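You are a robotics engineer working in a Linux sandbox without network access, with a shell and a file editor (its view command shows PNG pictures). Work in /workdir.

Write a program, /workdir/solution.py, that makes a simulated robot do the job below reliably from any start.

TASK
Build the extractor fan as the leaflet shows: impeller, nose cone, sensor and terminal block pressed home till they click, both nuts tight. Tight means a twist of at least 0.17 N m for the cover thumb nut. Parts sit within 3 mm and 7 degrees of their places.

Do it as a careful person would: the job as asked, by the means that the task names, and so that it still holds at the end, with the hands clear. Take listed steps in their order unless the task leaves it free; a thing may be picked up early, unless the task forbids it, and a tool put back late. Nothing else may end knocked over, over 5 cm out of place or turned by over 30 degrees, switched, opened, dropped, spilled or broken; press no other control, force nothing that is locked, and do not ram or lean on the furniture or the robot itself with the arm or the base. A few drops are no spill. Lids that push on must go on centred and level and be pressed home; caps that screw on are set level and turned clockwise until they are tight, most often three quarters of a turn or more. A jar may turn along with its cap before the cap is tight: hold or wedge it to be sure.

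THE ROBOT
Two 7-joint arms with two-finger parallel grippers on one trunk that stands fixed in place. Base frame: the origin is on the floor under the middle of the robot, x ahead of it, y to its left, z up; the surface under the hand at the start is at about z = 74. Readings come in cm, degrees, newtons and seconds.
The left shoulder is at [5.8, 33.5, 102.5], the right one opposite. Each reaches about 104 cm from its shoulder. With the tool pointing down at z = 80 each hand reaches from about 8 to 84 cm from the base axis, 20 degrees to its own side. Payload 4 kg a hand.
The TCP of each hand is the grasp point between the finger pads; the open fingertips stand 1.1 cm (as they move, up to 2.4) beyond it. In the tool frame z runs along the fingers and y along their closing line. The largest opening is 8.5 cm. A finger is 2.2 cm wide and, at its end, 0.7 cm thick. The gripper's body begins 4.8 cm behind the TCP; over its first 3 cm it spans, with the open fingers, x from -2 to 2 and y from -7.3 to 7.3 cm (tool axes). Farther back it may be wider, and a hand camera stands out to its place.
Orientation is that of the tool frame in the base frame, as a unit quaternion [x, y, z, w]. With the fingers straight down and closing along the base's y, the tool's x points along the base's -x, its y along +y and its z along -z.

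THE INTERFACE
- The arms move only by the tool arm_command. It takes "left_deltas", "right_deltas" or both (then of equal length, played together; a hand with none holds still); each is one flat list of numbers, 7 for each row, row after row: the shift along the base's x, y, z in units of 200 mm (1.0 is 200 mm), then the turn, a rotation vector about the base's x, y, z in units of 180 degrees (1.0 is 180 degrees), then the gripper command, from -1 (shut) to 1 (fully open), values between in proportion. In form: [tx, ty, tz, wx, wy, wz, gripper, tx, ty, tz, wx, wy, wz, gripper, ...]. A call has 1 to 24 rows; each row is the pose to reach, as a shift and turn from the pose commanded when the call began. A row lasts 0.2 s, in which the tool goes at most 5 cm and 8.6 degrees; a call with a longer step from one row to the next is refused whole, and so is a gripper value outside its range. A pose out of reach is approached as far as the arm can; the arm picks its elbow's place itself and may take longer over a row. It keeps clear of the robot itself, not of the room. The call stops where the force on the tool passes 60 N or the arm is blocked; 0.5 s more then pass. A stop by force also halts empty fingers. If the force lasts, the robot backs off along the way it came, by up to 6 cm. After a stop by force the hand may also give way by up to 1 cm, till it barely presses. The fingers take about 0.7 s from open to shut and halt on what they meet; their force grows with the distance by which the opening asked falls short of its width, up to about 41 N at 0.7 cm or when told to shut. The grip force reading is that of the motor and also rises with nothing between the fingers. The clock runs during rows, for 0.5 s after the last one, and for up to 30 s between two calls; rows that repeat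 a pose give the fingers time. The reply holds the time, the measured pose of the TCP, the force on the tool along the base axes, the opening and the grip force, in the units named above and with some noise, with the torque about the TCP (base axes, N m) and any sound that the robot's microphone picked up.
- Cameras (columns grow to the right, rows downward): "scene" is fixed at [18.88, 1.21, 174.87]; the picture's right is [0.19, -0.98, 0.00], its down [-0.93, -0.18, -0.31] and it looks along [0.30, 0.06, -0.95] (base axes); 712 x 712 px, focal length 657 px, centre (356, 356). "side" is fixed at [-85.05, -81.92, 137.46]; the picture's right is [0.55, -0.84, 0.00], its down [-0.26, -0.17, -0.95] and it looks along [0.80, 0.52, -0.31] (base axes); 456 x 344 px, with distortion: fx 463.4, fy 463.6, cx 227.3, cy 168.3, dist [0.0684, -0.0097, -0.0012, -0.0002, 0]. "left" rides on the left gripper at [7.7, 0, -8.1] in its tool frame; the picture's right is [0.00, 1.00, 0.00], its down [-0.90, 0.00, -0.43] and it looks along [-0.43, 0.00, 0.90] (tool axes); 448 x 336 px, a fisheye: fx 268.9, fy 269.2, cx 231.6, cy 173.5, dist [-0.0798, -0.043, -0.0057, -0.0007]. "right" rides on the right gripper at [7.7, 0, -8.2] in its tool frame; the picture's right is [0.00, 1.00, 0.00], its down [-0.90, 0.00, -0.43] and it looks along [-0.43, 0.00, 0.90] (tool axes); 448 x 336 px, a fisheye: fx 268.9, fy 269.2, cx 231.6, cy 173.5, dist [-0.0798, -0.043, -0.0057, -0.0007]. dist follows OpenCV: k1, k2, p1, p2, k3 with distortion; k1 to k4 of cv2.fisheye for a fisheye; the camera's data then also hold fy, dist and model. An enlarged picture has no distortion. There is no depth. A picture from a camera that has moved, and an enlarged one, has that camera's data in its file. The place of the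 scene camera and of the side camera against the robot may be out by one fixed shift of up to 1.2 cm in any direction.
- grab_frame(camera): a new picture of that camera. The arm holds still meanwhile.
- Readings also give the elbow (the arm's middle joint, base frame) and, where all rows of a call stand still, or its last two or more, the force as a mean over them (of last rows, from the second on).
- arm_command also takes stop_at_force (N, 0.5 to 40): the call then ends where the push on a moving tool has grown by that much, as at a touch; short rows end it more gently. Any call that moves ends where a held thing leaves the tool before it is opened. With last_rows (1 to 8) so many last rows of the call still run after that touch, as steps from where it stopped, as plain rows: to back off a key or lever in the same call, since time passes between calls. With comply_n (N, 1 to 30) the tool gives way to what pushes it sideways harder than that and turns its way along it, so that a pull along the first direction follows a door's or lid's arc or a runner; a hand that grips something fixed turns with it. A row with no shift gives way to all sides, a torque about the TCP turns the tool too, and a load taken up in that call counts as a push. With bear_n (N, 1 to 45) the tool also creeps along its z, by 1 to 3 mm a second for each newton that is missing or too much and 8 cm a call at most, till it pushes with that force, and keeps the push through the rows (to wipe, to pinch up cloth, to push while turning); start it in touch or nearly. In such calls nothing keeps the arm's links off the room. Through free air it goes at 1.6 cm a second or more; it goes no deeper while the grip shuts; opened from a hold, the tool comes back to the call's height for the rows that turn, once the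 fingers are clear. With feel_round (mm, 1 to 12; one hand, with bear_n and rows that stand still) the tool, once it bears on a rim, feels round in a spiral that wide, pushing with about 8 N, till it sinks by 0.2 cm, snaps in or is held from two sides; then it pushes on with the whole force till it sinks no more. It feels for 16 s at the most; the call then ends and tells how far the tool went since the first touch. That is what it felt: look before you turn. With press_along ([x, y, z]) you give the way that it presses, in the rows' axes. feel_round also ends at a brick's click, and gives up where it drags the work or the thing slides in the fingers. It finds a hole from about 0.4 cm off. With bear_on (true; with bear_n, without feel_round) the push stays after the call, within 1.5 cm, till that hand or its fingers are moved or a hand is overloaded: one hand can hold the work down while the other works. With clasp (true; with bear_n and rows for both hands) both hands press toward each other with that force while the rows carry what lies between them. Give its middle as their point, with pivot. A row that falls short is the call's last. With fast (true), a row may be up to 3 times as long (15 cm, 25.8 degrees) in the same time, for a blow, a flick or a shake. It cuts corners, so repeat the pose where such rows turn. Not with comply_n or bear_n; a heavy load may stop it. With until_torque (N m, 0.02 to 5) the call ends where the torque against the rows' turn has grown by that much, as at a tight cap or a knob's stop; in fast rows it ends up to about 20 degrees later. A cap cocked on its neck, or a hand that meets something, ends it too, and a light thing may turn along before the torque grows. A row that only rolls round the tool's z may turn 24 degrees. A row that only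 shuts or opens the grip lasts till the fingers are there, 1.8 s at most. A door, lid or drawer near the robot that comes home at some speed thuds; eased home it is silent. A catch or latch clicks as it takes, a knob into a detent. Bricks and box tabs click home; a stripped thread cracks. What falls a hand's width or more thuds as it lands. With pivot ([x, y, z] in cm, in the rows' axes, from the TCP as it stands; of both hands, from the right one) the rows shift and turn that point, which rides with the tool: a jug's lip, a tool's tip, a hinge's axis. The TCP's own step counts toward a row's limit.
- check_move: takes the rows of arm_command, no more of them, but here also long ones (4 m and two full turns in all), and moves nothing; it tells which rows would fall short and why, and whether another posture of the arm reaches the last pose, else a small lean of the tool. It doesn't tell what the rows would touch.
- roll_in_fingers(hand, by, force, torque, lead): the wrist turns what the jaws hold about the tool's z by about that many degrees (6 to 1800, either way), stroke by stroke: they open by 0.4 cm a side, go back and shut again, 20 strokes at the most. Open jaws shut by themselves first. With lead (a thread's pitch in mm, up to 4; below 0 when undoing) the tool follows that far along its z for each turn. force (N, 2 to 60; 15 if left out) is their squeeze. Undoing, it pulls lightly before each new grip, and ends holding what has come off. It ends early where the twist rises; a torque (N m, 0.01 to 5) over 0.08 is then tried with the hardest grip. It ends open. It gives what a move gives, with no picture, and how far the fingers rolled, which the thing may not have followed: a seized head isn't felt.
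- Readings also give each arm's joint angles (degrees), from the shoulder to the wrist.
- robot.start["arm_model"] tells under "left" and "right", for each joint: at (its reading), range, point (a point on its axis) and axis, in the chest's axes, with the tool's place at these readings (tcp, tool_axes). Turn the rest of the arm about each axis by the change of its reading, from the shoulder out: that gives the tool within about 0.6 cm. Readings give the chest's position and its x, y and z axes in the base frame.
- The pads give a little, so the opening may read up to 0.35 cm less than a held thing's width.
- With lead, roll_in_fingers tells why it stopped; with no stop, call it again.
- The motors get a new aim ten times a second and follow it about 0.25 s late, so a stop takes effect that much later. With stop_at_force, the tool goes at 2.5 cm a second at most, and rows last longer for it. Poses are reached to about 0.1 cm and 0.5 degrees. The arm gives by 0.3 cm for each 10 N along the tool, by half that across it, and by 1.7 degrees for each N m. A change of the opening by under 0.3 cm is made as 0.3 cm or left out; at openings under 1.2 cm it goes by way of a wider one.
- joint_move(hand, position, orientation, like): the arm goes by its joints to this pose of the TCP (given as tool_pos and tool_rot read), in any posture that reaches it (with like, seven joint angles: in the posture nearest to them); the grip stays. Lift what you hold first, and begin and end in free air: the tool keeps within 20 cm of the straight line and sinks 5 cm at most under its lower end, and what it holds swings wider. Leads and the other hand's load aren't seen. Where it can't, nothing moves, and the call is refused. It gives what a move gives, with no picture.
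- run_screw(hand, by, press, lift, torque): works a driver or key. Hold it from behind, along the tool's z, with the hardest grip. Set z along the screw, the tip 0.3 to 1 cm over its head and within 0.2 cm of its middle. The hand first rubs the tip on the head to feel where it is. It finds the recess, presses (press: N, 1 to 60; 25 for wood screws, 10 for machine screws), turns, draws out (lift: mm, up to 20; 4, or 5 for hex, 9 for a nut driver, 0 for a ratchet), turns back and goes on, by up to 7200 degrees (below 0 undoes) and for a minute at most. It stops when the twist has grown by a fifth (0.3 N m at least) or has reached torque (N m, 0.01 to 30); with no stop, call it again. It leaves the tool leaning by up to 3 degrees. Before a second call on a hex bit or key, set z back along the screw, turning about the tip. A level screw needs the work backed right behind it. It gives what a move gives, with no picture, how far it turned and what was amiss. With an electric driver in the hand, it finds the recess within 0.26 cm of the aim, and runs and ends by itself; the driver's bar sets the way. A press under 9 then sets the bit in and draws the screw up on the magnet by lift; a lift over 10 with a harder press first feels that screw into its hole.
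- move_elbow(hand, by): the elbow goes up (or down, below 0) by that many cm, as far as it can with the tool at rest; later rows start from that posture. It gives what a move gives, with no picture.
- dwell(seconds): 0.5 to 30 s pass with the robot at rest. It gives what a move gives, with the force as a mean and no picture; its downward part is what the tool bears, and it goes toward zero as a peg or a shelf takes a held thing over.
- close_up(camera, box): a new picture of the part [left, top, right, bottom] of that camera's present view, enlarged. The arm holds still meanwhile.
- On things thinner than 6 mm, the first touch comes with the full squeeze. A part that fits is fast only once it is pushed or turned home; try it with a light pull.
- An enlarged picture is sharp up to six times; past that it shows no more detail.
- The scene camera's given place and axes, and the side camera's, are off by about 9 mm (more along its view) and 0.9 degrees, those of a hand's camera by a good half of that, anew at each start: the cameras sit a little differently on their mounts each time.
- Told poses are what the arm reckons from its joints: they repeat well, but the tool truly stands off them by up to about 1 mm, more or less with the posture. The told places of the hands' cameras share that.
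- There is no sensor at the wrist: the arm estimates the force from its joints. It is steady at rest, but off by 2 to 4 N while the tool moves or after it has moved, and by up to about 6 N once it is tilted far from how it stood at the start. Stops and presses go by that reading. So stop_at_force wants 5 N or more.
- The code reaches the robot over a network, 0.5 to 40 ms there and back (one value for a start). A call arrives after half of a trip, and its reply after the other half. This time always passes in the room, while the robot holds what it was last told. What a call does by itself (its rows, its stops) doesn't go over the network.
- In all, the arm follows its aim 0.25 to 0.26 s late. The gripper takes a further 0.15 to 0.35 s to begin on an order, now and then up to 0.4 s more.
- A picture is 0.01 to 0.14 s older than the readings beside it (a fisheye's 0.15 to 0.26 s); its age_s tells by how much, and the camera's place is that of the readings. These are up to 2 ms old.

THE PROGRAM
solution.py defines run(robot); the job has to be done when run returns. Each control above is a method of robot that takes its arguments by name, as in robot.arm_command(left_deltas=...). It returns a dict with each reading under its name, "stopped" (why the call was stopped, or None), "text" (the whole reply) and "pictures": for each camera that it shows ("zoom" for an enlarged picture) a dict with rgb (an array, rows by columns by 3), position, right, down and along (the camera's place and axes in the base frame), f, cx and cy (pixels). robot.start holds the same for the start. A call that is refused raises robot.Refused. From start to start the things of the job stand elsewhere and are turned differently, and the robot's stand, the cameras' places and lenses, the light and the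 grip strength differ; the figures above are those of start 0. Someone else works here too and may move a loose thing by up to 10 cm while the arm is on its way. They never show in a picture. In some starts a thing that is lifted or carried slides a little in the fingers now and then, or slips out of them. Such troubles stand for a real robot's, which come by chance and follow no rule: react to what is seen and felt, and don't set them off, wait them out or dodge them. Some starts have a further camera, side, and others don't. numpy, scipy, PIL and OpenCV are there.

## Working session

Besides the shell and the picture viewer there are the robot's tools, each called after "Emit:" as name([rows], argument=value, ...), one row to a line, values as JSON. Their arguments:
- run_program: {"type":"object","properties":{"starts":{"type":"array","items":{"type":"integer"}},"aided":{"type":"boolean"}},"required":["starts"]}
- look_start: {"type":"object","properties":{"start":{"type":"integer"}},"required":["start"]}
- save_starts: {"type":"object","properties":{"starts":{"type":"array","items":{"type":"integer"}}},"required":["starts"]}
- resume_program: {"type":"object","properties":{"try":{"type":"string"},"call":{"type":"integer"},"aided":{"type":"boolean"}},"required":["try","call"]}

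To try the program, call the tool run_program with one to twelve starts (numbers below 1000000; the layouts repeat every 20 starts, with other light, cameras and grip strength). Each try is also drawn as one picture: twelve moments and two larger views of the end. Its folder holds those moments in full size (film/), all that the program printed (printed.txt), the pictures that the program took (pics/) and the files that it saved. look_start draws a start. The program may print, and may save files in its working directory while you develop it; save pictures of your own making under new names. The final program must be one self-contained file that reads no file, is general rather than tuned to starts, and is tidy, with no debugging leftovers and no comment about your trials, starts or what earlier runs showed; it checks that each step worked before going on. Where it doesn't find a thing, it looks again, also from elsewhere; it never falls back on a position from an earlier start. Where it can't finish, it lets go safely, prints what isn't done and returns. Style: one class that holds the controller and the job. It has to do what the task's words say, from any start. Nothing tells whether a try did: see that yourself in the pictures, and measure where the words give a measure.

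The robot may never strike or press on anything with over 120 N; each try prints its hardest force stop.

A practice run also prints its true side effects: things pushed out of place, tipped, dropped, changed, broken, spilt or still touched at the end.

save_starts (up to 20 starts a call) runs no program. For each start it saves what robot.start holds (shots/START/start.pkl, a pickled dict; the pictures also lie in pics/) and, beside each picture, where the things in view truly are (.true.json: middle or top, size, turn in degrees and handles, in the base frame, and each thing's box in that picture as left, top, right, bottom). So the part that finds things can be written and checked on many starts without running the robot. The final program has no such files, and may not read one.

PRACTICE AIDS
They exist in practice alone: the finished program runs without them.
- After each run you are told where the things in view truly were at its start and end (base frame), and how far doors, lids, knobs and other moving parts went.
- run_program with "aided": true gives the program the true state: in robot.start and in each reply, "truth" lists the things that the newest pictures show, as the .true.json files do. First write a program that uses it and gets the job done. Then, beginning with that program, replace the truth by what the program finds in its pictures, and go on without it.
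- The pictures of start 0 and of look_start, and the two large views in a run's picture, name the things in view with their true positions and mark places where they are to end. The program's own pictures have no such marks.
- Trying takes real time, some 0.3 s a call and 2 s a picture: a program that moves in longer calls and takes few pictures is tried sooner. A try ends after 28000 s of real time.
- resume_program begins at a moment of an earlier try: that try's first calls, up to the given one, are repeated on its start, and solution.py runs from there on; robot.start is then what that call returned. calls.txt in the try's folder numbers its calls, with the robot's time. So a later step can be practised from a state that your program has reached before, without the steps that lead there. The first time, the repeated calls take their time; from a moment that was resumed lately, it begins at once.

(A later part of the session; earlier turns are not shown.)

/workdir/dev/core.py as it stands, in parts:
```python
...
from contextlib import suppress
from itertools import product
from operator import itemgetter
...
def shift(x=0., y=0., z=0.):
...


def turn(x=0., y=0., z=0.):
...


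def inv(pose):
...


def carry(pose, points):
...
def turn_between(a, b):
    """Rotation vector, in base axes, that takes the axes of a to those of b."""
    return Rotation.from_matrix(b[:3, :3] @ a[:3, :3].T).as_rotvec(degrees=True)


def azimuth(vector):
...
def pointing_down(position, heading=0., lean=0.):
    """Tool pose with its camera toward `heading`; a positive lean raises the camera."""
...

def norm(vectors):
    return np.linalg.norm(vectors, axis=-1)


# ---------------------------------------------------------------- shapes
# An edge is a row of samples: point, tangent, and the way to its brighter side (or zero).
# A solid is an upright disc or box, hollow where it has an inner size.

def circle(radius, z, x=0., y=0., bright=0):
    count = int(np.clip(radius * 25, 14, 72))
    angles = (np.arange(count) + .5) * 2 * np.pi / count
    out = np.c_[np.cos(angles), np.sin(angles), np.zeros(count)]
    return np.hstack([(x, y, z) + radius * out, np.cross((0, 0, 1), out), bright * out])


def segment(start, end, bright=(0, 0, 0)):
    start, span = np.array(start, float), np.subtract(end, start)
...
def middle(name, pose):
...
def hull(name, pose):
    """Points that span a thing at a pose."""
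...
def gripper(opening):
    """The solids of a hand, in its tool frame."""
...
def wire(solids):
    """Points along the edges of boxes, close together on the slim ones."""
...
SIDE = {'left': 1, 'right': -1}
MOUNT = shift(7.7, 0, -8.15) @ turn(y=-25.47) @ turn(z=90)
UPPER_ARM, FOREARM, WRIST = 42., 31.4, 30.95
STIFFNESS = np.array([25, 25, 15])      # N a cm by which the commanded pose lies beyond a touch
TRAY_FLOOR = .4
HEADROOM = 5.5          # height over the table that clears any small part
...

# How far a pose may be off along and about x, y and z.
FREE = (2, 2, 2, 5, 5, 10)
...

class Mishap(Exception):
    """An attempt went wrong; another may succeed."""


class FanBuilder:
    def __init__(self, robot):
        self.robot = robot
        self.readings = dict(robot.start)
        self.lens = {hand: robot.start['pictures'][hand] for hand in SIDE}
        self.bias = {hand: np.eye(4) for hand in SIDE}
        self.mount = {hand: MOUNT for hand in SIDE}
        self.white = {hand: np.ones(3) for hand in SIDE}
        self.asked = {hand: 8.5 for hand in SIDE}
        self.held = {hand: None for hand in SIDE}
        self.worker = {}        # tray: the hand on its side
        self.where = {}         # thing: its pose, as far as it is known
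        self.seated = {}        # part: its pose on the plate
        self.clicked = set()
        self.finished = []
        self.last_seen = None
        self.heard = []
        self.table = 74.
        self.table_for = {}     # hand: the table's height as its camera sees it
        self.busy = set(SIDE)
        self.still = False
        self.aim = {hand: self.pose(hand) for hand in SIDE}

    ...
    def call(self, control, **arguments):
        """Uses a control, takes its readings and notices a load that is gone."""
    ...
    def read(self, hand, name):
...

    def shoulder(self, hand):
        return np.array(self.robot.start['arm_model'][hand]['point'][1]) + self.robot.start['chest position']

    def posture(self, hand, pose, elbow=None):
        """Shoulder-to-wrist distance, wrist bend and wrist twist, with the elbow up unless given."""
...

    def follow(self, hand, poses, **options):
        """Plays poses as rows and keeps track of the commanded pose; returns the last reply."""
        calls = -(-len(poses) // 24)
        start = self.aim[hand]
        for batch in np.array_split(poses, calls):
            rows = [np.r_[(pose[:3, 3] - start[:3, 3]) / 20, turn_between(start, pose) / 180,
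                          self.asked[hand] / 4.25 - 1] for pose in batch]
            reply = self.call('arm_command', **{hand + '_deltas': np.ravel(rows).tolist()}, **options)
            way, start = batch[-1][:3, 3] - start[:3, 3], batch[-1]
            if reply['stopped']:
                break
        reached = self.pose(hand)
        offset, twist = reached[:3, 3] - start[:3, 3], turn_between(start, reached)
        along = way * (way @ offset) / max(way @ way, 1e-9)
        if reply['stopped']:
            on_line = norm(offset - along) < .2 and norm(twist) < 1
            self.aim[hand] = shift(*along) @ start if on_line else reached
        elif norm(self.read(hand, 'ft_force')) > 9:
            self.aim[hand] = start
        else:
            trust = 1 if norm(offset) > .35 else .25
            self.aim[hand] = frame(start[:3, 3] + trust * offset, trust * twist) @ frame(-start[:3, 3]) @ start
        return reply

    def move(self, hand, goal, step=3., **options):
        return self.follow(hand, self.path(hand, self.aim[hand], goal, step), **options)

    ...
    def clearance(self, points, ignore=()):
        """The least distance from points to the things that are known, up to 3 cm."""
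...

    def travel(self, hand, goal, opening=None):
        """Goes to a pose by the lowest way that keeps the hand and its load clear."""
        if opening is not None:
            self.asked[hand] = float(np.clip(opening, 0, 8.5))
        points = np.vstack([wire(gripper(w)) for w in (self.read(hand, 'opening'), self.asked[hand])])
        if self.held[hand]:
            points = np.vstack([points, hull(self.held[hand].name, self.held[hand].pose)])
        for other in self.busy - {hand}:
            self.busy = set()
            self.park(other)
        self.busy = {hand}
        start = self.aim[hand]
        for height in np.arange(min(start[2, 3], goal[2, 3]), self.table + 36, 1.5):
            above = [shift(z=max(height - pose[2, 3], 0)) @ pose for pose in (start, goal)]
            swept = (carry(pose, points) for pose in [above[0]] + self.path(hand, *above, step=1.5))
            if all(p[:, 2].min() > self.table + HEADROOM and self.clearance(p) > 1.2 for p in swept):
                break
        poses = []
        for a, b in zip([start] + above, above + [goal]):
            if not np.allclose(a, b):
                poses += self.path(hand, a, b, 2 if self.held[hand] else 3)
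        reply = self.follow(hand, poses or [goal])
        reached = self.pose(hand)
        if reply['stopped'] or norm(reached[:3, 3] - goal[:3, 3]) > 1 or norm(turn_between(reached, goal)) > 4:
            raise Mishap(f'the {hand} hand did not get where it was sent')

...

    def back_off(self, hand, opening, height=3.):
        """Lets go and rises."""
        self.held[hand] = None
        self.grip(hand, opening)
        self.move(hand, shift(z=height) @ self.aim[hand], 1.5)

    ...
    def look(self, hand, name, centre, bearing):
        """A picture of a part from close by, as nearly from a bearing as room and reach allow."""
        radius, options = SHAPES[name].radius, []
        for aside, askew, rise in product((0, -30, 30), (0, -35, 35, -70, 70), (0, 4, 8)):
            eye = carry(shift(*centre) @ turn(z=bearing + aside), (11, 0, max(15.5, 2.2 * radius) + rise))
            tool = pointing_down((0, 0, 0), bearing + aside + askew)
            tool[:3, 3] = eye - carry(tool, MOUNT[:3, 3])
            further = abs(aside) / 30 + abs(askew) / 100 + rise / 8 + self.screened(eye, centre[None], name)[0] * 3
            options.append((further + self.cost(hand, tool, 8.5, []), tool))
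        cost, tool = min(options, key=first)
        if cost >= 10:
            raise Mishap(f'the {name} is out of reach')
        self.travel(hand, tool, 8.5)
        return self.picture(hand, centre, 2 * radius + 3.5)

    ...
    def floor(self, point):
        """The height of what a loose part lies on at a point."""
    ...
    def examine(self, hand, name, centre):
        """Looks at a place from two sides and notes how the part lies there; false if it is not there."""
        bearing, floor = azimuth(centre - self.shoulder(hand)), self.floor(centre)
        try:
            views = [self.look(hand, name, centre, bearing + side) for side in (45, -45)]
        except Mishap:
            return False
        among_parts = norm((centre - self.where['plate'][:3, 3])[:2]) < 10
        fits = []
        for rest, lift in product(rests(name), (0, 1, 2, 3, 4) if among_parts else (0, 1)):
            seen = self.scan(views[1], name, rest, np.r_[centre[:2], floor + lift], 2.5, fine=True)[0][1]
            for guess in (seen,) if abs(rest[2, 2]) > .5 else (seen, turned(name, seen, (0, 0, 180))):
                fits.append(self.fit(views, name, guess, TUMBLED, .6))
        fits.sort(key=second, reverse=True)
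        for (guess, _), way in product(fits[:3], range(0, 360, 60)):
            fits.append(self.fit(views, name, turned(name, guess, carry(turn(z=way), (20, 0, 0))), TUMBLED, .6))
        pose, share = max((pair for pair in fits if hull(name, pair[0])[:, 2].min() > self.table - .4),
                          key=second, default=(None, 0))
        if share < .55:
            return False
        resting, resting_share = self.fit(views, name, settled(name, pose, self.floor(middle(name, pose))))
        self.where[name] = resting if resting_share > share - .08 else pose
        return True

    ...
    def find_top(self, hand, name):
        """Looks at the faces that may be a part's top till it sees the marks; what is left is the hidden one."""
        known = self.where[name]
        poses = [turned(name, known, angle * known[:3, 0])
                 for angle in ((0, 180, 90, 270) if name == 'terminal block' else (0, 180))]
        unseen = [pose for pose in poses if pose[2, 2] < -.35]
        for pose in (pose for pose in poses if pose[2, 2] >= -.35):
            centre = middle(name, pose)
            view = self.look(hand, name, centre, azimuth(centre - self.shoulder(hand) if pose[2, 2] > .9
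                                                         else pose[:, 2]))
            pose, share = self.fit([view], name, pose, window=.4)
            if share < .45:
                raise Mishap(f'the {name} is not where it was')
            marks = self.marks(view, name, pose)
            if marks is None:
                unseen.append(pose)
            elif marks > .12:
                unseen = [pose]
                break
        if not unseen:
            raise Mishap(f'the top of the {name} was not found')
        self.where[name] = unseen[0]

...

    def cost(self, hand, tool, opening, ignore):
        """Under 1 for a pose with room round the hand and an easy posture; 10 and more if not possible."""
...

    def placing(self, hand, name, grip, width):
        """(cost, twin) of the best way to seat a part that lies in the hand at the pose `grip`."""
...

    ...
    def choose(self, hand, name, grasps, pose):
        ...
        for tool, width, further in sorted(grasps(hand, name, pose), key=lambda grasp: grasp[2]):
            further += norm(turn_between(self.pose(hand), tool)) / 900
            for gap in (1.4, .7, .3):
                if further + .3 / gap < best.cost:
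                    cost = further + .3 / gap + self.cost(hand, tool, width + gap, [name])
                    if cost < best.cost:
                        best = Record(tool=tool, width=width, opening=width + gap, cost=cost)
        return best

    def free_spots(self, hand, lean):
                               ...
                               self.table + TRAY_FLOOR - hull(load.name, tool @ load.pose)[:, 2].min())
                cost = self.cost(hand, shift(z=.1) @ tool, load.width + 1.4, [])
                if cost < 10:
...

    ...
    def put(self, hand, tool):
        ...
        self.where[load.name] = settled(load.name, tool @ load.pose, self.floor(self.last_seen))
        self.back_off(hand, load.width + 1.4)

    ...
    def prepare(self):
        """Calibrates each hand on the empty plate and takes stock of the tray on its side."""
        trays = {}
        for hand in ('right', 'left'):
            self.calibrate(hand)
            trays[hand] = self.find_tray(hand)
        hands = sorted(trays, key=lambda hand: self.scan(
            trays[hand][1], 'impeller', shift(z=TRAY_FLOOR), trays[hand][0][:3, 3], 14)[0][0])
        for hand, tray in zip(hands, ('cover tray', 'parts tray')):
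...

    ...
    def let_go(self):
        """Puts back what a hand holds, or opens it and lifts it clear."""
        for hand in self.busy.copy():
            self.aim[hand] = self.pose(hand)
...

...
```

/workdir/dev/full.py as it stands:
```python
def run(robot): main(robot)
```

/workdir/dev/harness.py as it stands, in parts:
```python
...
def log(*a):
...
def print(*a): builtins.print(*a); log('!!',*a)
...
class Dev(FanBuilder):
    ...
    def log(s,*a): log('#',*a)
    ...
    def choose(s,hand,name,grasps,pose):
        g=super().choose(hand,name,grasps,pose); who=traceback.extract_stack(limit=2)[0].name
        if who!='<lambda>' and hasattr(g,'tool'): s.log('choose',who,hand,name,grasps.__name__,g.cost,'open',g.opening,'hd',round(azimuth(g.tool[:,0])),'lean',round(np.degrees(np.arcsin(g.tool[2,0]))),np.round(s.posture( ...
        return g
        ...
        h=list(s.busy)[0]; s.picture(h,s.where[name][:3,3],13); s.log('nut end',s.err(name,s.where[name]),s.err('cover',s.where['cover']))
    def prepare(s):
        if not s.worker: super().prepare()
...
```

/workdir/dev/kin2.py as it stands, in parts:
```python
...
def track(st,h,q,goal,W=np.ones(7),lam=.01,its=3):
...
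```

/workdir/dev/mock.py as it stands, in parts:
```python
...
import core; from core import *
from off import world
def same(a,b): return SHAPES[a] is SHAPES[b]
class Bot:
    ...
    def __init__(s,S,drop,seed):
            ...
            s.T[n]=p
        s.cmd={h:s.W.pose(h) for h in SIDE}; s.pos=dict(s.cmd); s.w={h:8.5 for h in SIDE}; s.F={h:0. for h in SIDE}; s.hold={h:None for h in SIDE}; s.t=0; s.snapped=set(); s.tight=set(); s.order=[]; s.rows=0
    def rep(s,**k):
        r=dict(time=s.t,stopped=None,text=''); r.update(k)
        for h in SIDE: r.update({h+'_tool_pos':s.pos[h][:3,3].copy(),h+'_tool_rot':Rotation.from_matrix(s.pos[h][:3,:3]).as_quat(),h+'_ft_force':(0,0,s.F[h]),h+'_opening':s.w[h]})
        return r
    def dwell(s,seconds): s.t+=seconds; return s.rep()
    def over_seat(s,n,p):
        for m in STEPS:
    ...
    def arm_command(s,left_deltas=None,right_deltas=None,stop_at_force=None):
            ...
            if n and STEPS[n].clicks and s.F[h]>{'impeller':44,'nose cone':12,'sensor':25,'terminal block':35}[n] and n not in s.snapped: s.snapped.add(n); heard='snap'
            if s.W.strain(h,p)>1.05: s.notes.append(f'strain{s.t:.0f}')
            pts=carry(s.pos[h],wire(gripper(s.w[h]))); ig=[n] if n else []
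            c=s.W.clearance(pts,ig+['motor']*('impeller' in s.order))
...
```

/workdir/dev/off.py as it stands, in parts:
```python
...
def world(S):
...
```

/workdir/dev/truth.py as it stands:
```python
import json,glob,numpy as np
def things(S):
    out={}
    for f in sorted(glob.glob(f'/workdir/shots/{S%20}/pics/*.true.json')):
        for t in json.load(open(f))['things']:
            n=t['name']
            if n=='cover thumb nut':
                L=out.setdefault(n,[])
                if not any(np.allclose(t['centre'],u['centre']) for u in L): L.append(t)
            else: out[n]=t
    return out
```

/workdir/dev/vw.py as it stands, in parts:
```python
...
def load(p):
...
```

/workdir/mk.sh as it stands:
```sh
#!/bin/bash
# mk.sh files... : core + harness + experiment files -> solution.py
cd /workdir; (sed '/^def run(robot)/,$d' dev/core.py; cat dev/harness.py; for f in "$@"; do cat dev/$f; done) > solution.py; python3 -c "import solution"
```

```bash
cd /workdir && cp dev/core.py dev/core_v3.py && python3 - <<'E'
import re
p='dev/core.py'; s=open(p).read()
def rep(a,b,n=1):
    global s
    assert s.count(a)>=1,(a,s.count(a))
    if n==1: assert s.count(a)==1,(a,s.count(a))
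    s=s.replace(a,b)
def between(a,b,new):
    global s
    i=s.index(a); j=s.index(b,i); s=s[:i]+new+s[j:]
rep("from itertools import product","from itertools import accumulate, product")
rep('''    return Rotation.from_matrix(b[:3, :3] @ a[:3, :3].T).as_rotvec(degrees=True)
''','''    return Rotation.from_matrix(b[:3, :3] @ a[:3, :3].T).as_rotvec(degrees=True)
''')
rep('''def norm(vectors):
    return np.linalg.norm(vectors, axis=-1)
''','''def norm(vectors):
    return np.linalg.norm(vectors, axis=-1)


def path(stations, step=3., angle=8.2):
    """Poses at most a step and an angle apart, on straight, eased legs from station to station."""
    poses = []
    for start, goal in zip(stations, stations[1:]):
        span, rotation = (goal - start)[:3, 3], turn_between(start, goal)
        count = int(1.3 * max(norm(span) / step, norm(rotation) / angle) + .999)
        for t in np.linspace(0, 1, count + 1)[1:]:
            t -= .3 * np.sin(2 * np.pi * t) / (2 * np.pi)
            poses.append(turn(*rotation * t) @ start)
            poses[-1][:3, 3] = start[:3, 3] + span * t
    return poses or stations[-1:]
''')
rep('''UPPER_ARM, FOREARM, WRIST = 42., 31.4, 30.95
''','''''')
rep('''# How far a pose may be off''','''# Joint angles: parked with the elbow up and out, and the lowest and highest that are easy and that are usable.
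HOME = np.array([-78.4, 16.3, -78.5, 98.6, 16.3, 78.5, -2.9])
EASY = np.array([(-110, -90, -120, 65, -90, 35, -60), (110, 90, 120, 130, 90, 88, 60)])
USABLE = np.array([(-173, -124, -173, 15, -173, 8, -173), (173, 124, 173, 144, 173, 115, 173)])

# How far a pose may be off''')
rep('''class Mishap(Exception):
    """An attempt went wrong; another may succeed."""
''','''class Mishap(Exception):
    """An attempt went wrong; another may succeed."""
''')
rep('''        self.lens = {hand''','''        self.chest = shift(*robot.start['chest position'])
        self.arm = {hand: Record(**{key: np.array(value) for key, value in robot.start['arm_model'][hand].items()})
                    for hand in SIDE}
        self.home = {hand: self.kinematics(hand, HOME)[0] for hand in SIDE}
        self.lens = {hand''')
between("    def shoulder(self, hand):","    def follow(self",'''    def bearing(self, hand, point):
        """The direction from an arm's shoulder to a point."""
        return azimuth(point - carry(self.chest, self.arm[hand].point[1]))

    def kinematics(self, hand, joints):
        """The tool's pose at some joint angles, and its shift (m) and turn for a radian of each joint."""
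        arm, links = self.arm[hand], np.tile(np.eye(4), (7, 1, 1))
        links[:, :3, :3] = Rotation.from_rotvec(arm.axis * np.radians(joints - arm.at)[:, None]).as_matrix()
        links[:, :3, 3] = arm.point - np.einsum('nij,nj->ni', links[:, :3, :3], arm.point)
        links = self.chest @ np.array(list(accumulate(links, np.matmul)))
        tool = shift(*arm.tcp)
        tool[:3, :3] = arm.tool_axes.T
        tool = links[-1] @ tool
        axes, points = (np.einsum('nij,nj->ni', links[:, :3, :3], vectors) for vectors in (arm.axis, arm.point))
        return tool, np.hstack([np.cross(axes, tool[:3, 3] - points - links[:, :3, 3]) / 100, axes]).T

    def rehearse(self, hand, joints, poses):
        """The strain after an arm follows poses with the least motion: 0 if easy, 1 if it meets a limit."""
        for pose in poses + poses[-1:]:
            tool, slopes = self.kinematics(hand, joints)
            error = np.r_[np.degrees((pose - tool)[:3, 3] / 100), turn_between(tool, pose)]
            joints = joints + slopes.T @ np.linalg.solve(slopes @ slopes.T + 1e-5 * np.eye(6), error)
            strain = ((joints - EASY) / (USABLE - EASY)).max()
            if strain >= 1:
                break
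        return np.clip(strain, 0, 1)

    def strain(self, hand, pose):
        return self.rehearse(hand, HOME, path([self.home[hand], pose], 10, 25))

''')
rep("self.path(hand, self.aim[hand], goal, step)","path([self.aim[hand], goal], step)")
between("    def travel(self","    def back_off(self",'''    def route(self, hand, goal):
        """The lowest way to a pose that the arm can follow with its hand and load clear; None if there is none."""
        points = np.vstack([wire(gripper(w)) for w in (self.read(hand, 'opening'), self.asked[hand])])
        if self.held[hand]:
            points = np.vstack([points, hull(self.held[hand].name, self.held[hand].pose)])
        start = self.aim[hand]
        for height in np.arange(min(start[2, 3], goal[2, 3]), self.table + 40, 1.5):
            leave, arrive = (shift(z=max(height - pose[2, 3], 0)) @ pose for pose in (start, goal))
            midway = (leave + arrive)[:3, 3] / 2
            for stations in ([leave, arrive], [leave, pointing_down(midway, self.bearing(hand, midway)), arrive]):
                swept = (carry(pose, points) for pose in [leave, arrive] + path(stations, 1.5))
                if all(p[:, 2].min() > self.table + HEADROOM and self.clearance(p) > 1.2 for p in swept):
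                    poses = path([start] + stations + [goal], 2 if self.held[hand] else 3)
                    if self.rehearse(hand, self.read(hand, 'joint angles'), poses) < 1:
                        return poses
        return None

    def travel(self, hand, goal, opening=None):
        """Goes to a pose, with the other arm out of the way."""
        for other in self.busy - {hand}:
            self.park(other)
        if opening is not None:
            self.asked[hand] = float(np.clip(opening, 0, 8.5))
        poses = self.route(hand, goal)
        if not poses:
            self.unwind(hand)
            poses = self.route(hand, goal)
        self.busy = {hand}
        if not poses or self.follow(hand, poses)['stopped']:
            raise Mishap(f'the way of the {hand} hand is barred')
        reached = self.pose(hand)
        if norm((reached - goal)[:3, 3]) > 1 or norm(turn_between(reached, goal)) > 4:
            raise Mishap(f'the {hand} hand did not get where it was sent')

    def unwind(self, hand):
        """Rises and takes the parked posture joint by joint."""
        self.move(hand, shift(z=max(self.table + 26 - self.aim[hand][2, 3], 0)) @ self.aim[hand])
        self.call('joint_move', hand=hand, position=self.home[hand][:3, 3].tolist(), like=HOME.tolist(),
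                  orientation=Rotation.from_matrix(self.home[hand][:3, :3]).as_quat().tolist())
        self.aim[hand] = self.pose(hand)

    def park(self, hand):
        self.asked[hand] = 8.5
        poses = self.route(hand, self.home[hand])
        if poses:
            self.follow(hand, poses)
        if np.abs(self.read(hand, 'joint angles') - HOME).max() > 30:
            self.unwind(hand)
        self.busy.discard(hand)

''')
rep("azimuth(centre - self.shoulder(hand)), self.floor(centre)","self.bearing(hand, centre), self.floor(centre)")
rep('''            view = self.look(hand, name, centre, azimuth(centre - self.shoulder(hand) if pose[2, 2] > .9
                                                         else pose[:, 2]))
''','''            view = self.look(hand, name, centre, self.bearing(hand, centre) if pose[2, 2] > .9 else azimuth(pose[:, 2]))
''')
between("    def cost(self","    def placing(self",'''    def effort(self, hand, tool):
        """Near 0 for an easy posture, 10 for one that is not possible."""
        strain = self.strain(hand, tool)
        return 2 * strain ** 2 if strain < .9 else 10

    def crowding(self, tool, opening, ignore):
        """Near 0 with room round the hand, 10 and more where it touches something."""
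        points = carry(tool, wire(gripper(opening)))
        lowest = points[points[:, 2].argmin()]
        room = self.clearance(points, ignore) if lowest[2] > self.floor(lowest) else -1
        return 10 - room if room < .05 else .3 / room

    def cost(self, hand, tool, opening, ignore=()):
        crowding = self.crowding(tool, opening, ignore)
        return crowding if crowding >= 10 else crowding + self.effort(hand, tool)

''')
rep("self.cost(hand, tool, 8.5, [])","self.cost(hand, tool, 8.5)")
rep("load.width + 1.4, [])","load.width + 1.4)")
between("            further += norm(turn_between(self.pose(hand), tool)) / 900","        return best",'''            further += norm(turn_between(self.pose(hand), tool)) / 900
            if further + .3 < best.cost:
                cost, gap = min((further + .3 / gap + self.crowding(tool, width + gap, [name]), gap)
                                for gap in (1.4, .7, .3))
                cost += self.effort(hand, tool) if cost < best.cost else 0
                if cost < best.cost:
                    best = Record(tool=tool, width=width, opening=width + gap, cost=cost)
''')
rep('''        trays = {}
        for hand in ('right', 'left'):
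''','''        trays = {}
        for hand in self.busy.copy():
            self.unwind(hand)
            self.busy.discard(hand)
        for hand in ('right', 'left'):
''')
rep("for hand in self.busy.copy():","for hand in sorted(self.busy):",0)
open(p,'w').write(s)
E
grep -n "shoulder\|posture(\|self.path" dev/core.py dev/harness.py dev/mock.py | cut -c1-160
python3 - <<'E'
import sys,pickle,time; sys.path[:0]=['/workdir/dev']
from core import *
st=pickle.load(open('/workdir/shots/4/start.pkl','rb')); b=FanBuilder(Record(start=st)); print(b.home['left'].round(3))
t=time.time()
for h in range(-180,180,30): print(h,[round(float(b.strain('left',pointing_down((45,30,78),h,l))),2) for l in (0,-30,25,60)])
print((time.time()-t)/48)
E
```

```text
dev/core.py:451:        """The direction from an arm's shoulder to a point."""
dev/harness.py:94:        if who!='<lambda>' and hasattr(g,'tool'): s.log('choose',who,hand,name,grasps.__name__,g.cost,'open',g.opening,'hd',round(azimuth(g.to
[[ 1.0000e+00 -1.0000e-03  1.0000e-03  3.8023e+01]
 [-1.0000e-03 -1.0000e+00  0.0000e+00  4.1960e+01]
 [ 1.0000e-03 -0.0000e+00 -1.0000e+00  1.0600e+02]
 [ 0.0000e+00  0.0000e+00  0.0000e+00  1.0000e+00]]
-180 [0.43, 1.0, 0.56, 1.0]
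-150 [0.18, 0.52, 0.37, 0.97]
-120 [0.0, 0.0, 0.16, 0.34]
-90 [0.0, 0.0, 0.0, 0.23]
-60 [0.0, 0.0, 0.69, 1.0]
-30 [0.0, 0.0, 1.0, 1.0]
0 [0.0, 0.0, 1.0, 1.0]
30 [0.12, 0.0, 0.99, 1.0]
60 [0.34, 0.03, 0.78, 1.0]
90 [0.56, 0.15, 0.86, 1.0]
120 [0.77, 1.0, 0.95, 0.99]
150 [0.99, 1.0, 1.0, 1.0]
0.0027107099692026773
```

```bash
cd /workdir && python3 - <<'E'
p='dev/core.py'; s=open(p).read()
s=s.replace("(-110, -90, -120, 65, -90, 35, -60), (110, 90, 120, 130, 90, 88, 60)","(-110, -80, -120, 65, -90, 35, -60), (110, 80, 120, 130, 90, 88, 60)")
s=s.replace("(-173, -124, -173, 15, -173, 8, -173), (173, 124, 173, 144, 173, 115, 173)","(-173, -108, -173, 15, -173, 8, -173), (173, 108, 173, 144, 173, 115, 173)")
open(p,'w').write(s)
p='dev/harness.py'; s=open(p).read()
s=s.replace("np.round(s.posture(hand,g.tool)))","'strain',s.strain(hand,g.tool))")
s=s.replace("    def prepare(s):","    def unwind(s,hand):\n        s.log('UNWIND',hand); super().unwind(hand)\n    def prepare(s):")
open(p,'w').write(s)
p='dev/mock.py'; s=open(p).read()
s=s.replace("from off import world","from off import world\nfrom kin2 import track,fk")
s=s.replace("s.cmd={h:s.W.pose(h) for h in SIDE};","s.q={h:np.array(s.start[h+'_joint angles']) for h in SIDE}; s.cmd={h:s.W.pose(h) for h in SIDE};")
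s=s.replace("h+'_opening':s.w[h]})","h+'_opening':s.w[h],h+'_joint angles':s.q[h]})")
s=s.replace("            if s.W.strain(h,p)>1.05: s.notes.append(f'strain{s.t:.0f}')\n","""            s.q[h]=track(s.start,h,s.q[h],p,its=2); got=fk(s.start,h,s.q[h])[0]
            if norm((got-p)[:3,3])>.3 or norm(turn_between(got,p))>1 or s.q[h][5]<5: s.notes.append(f'joint{s.t:.0f}')
""")
s=s.replace("    def over_seat(","    def joint_move(s,hand,position,orientation,like):\n        s.q[hand]=np.array(like); s.cmd[hand]=s.pos[hand]=s.W.home[hand]; s.t+=8\n        if s.t>20: s.notes.append(f'unwind{s.t:.0f}')\n        return s.rep()\n    def over_seat(")
open(p,'w').write(s)
E
(python3 dev/mock.py "range(0,20,2)" > /tmp/m0.txt 2>&1 &) ; time timeout 560 python3 dev/mock.py "range(1,20,2)"; cat /tmp/m0.txt
```

```text
1/1 t=563 The fan is built. | unwind357
3/3 t=518 The fan is built. | 
5/5 t=570 The fan is built. | joint215 joint216 unwind368
7/7 t=542 The fan is built. | unwind37 unwind278
9/9 t=552 The fan is built. | unwind197 joint198 unwind225 unwind275 joint277 unwind303
11/11 t=532 The fan is built. | unwind324
13/13 t=554 The fan is built. | unwind343
15/15 t=542 The fan is built. | joint34 unwind336
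17/17 t=575 The fan is built. | unwind364
19/19 t=554 The fan is built. | 
0/0 t=613 The fan is built. | joint35 unwind328 unwind398 unwind613
2/2 t=314 Trouble: no way to take the sensor. Trouble: no way to take the sensor. Trouble: no way to take the sensor. Trouble: no way to take the sensor. Trouble: no way to take the sensor. Trouble: no way to take the sensor. Not done: sensor, terminal block, cover, fir | 
4/4 t=605 The fan is built. | joint224 unwind288 unwind384 unwind536
6/6 t=531 The fan is built. | unwind331
8/8 t=588 The fan is built. | unwind37 unwind285
10/10 t=555 The fan is built. | joint199 unwind207 hit257:-0.09:parts tray hit259:-0.09:parts tray unwind269 unwind347
12/12 t=572 The fan is built. | 
14/14 t=562 The fan is built. | 
real	8m18.156s
user	6m3.231s
sys	0m0.342s
```

```bash
cd /workdir && ls shots/2 shots/2/pics; python3 - <<'E'
import sys; sys.path[:0]=['/workdir/dev']
from off import *
for S in range(20):
    s=world(S); t=inv(s.where['parts tray'])
    print(S,[(n[:4],carry(t,middle(n,s.where[n]))[:2].round(1).tolist()) for n in ('sensor','terminal block','timer board','capacitor')])
E
```

```text
shots/2:
pics
start.pkl

shots/2/pics:
000_left.json
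000_left.png
000_left.true.json
000_right.json
000_right.png
000_right.true.json
000_scene.json
000_scene.png
000_scene.true.json
000_side.json
000_side.png
000_side.true.json
0 [('sens', [-8.8, -1.1]), ('term', [-2.6, 5.7]), ('time', [6.1, 7.5]), ('capa', [2.3, 8.8])]
1 [('sens', [2.6, 7.3]), ('term', [-8.2, 10.9]), ('time', [6.0, 7.4]), ('capa', [-1.7, 8.9])]
2 [('sens', [10.1, 9.0]), ('term', [8.7, 1.5]), ('time', [6.0, 7.6]), ('capa', [-5.0, 6.7])]
3 [('sens', [-7.2, 9.8]), ('term', [9.2, 10.3]), ('time', [6.0, 7.5]), ('capa', [0.5, 10.5])]
4 [('sens', [3.7, 4.6]), ('term', [-6.3, 8.1]), ('time', [6.0, 7.5]), ('capa', [1.1, 12.0])]
5 [('sens', [2.4, 10.3]), ('term', [-5.2, 12.1]), ('time', [6.0, 7.5]), ('capa', [-7.0, 3.6])]
6 [('sens', [3.6, -5.1]), ('term', [7.8, -1.9]), ('time', [5.9, 7.5]), ('capa', [-2.5, 5.8])]
7 [('sens', [2.2, -2.6]), ('term', [-0.1, 8.3]), ('time', [5.9, 7.5]), ('capa', [-6.6, 0.9])]
8 [('sens', [-8.3, 10.0]), ('term', [0.6, 11.9]), ('time', [6.0, 7.5]), ('capa', [2.4, 5.7])]
9 [('sens', [-8.0, 1.5]), ('term', [1.1, 1.6]), ('time', [6.0, 7.5]), ('capa', [2.2, 10.7])]
10 [('sens', [-8.4, 9.6]), ('term', [8.7, 12.5]), ('time', [6.0, 7.5]), ('capa', [0.3, 8.8])]
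11 [('sens', [-1.5, 1.9]), ('term', [-0.8, 10.0]), ('time', [5.9, 7.5]), ('capa', [7.1, -3.3])]
12 [('sens', [8.8, 9.8]), ('term', [-2.2, 11.5]), ('time', [6.0, 7.5]), ('capa', [-6.0, 1.0])]
13 [('sens', [3.8, 2.1]), ('term', [9.1, 1.8]), ('time', [5.8, 7.5]), ('capa', [-1.3, 3.7])]
14 [('sens', [0.9, 12.1]), ('term', [-6.9, 8.6]), ('time', [5.9, 7.5]), ('capa', [-4.1, -0.3])]
15 [('sens', [0.6, -0.2]), ('term', [7.3, 1.2]), ('time', [6.1, 7.5]), ('capa', [-2.0, 9.0])]
16 [('sens', [0.6, 2.7]), ('term', [-2.5, 7.3]), ('time', [6.1, 7.5]), ('capa', [-6.5, 6.7])]
17 [('sens', [0.9, -4.1]), ('term', [9.2, -5.1]), ('time', [6.0, 7.4]), ('capa', [-8.6, 7.3])]
18 [('sens', [-8.8, -12.2]), ('term', [-8.5, 10.0]), ('time', [6.0, 7.5]), ('capa', [5.3, -2.1])]
19 [('sens', [3.2, 10.3]), ('term', [-9.5, 9.9]), ('time', [6.0, 7.5]), ('capa', [-2.1, 6.0])]
```

```bash
cd /workdir && cat /tmp/m0.txt | tail -2; ./mk.sh full.py
export OMP_NUM_THREADS=1 OPENBLAS_NUM_THREADS=1; (nohup python3 dev/mock.py "range(20)" "motor,impeller,nose cone,timer board,capacitor,sensor,terminal block,first nut" > /tmp/mdrop.txt 2>&1 &)
```

```text
14/14 t=562 The fan is built. | 
16/16 t=551 The fan is built. | 
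```

Emit:
run_program(starts=[2,9], aided=true)

```text
start 2: the program ran to its end; ended at 764 s after 381 calls; force stops 0; side effects: none; picture: runs/025_start2/film.png
truly, at the start (base frame, cm): fan back plate middle [46.6, -5.2, 78.1], turned -86.0 degrees; fan motor middle [40.7, 11.0, 76.3], turned -146.0 degrees; timer board middle [57.1, 12.2, 76.5], turned -90.0 degrees; capacitor middle [56.2, 23.2, 76.3], turned 101.0 degrees; fan cover middle [51.5, -39.0, 78.6], turned -92.0 degrees; impeller middle [41.3, 25.0, 75.7], turned 103.0 degrees; nose cone middle [50.2, 23.7, 75.1], turned -97.0 degrees; humidity sensor middle [58.5, 8.1, 75.0], turned -135.0 degrees; terminal block middle [51.0, 9.5, 75.0], turned 20.0 degrees; cover thumb nut middle [38.2, -33.9, 75.5], turned -92.0 degrees; cover thumb nut middle [36.3, -38.2, 75.5], turned 132.0 degrees; fan parts tray middle [49.5, 18.2, 74.7], turned -90.0 degrees; fan cover tray middle [48.0, -38.8, 74.6], turned -92.0 degrees; fan leaflet middle [75.7, -19.3, 87.3], turned -91.0 degrees
truly, at the end (base frame, cm): fan back plate middle [46.6, -5.2, 78.1], turned -86.0 degrees; fan motor middle [46.6, -5.3, 76.4], turned 161.0 degrees; timer board middle [48.3, -11.6, 76.6], turned -86.0 degrees; capacitor middle [41.6, 0.7, 76.4], turned 41.0 degrees; fan cover middle [51.5, -39.0, 78.6], turned -92.0 degrees; impeller middle [46.6, -5.3, 78.5], turned 77.0 degrees; nose cone middle [46.6, -5.3, 80.0], turned 25.0 degrees; humidity sensor middle [58.4, 9.1, 75.0], turned -64.0 degrees; terminal block middle [50.7, 9.9, 75.0], turned 25.0 degrees; cover thumb nut middle [38.2, -33.9, 75.5], turned -92.0 degrees; cover thumb nut middle [36.3, -38.2, 75.5], turned 132.0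 degrees; fan cover tray middle [48.0, -38.8, 74.6], turned -92.0 degrees; fan parts tray middle [48.5, 18.4, 74.7], turned -85.0 degrees
Trouble: the motor is not where it was.
Trouble: the fingers missed the sensor.
Trouble: the fingers missed the sensor.
Trouble: the fingers missed the sensor.
Trouble: the fingers missed the sensor.
Trouble: the fingers missed the sensor.
Trouble: the fingers missed the sensor.
Not done: sensor, terminal block, cover, first nut, second nut

start 9: the program ran to its end; ended at 1020 s after 422 calls; force stops 0; side effects: none; picture: runs/025_start9/film.png
truly, at the start (base frame, cm): fan back plate middle [41.5, -7.5, 78.1], turned -89.0 degrees; fan motor middle [42.3, 11.6, 76.3], turned -171.0 degrees; timer board middle [52.3, 12.0, 76.5], turned -88.0 degrees; capacitor middle [55.4, 15.9, 76.3], turned 57.0 degrees; fan cover middle [46.4, -36.5, 78.6], turned -112.0 degrees; impeller middle [34.8, 22.3, 75.7], turned 5.0 degrees; nose cone middle [51.7, 15.4, 75.1], turned -177.0 degrees; humidity sensor middle [45.8, 25.7, 75.0], turned -107.0 degrees; terminal block middle [46.2, 16.7, 75.0], turned 104.0 degrees; cover thumb nut middle [37.9, -27.4, 75.5], turned -100.0 degrees; cover thumb nut middle [32.1, -35.7, 75.5], turned -112.0 degrees; fan parts tray middle [44.6, 17.7, 74.7], turned -88.0 degrees; fan cover tray middle [43.1, -35.2, 74.6], turned -112.0 degrees; fan leaflet middle [75.6, -19.5, 87.3], turned -100.0 degrees
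truly, at the end (base frame, cm): fan back plate middle [41.4, -7.7, 78.1], turned -90.0 degrees; fan motor middle [41.4, -7.7, 76.4], turned -142.0 degrees; timer board middle [42.6, -14.1, 76.6], turned -90.0 degrees; capacitor middle [36.9, -1.4, 76.4], turned 6.0 degrees; fan cover middle [41.4, -7.7, 78.7], turned -90.0 degrees; impeller middle [41.4, -7.7, 78.5], turned 1.0 degrees; nose cone middle [41.4, -7.7, 80.0], turned -137.0 degrees; humidity sensor middle [41.8, -1.3, 76.2], turned -90.0 degrees; terminal block middle [35.0, -7.8, 76.0], turned 91.0 degrees; cover thumb nut middle [35.0, -14.2, 82.4], turned 36.0 degrees; cover thumb nut middle [47.7, -1.3, 82.4], turned -175.0 degrees; fan cover tray middle [43.1, -35.2, 74.6], turned -112.0 degrees; fan parts tray middle [44.6, 17.7, 74.7], turned -88.0 degrees
The fan is built.
```

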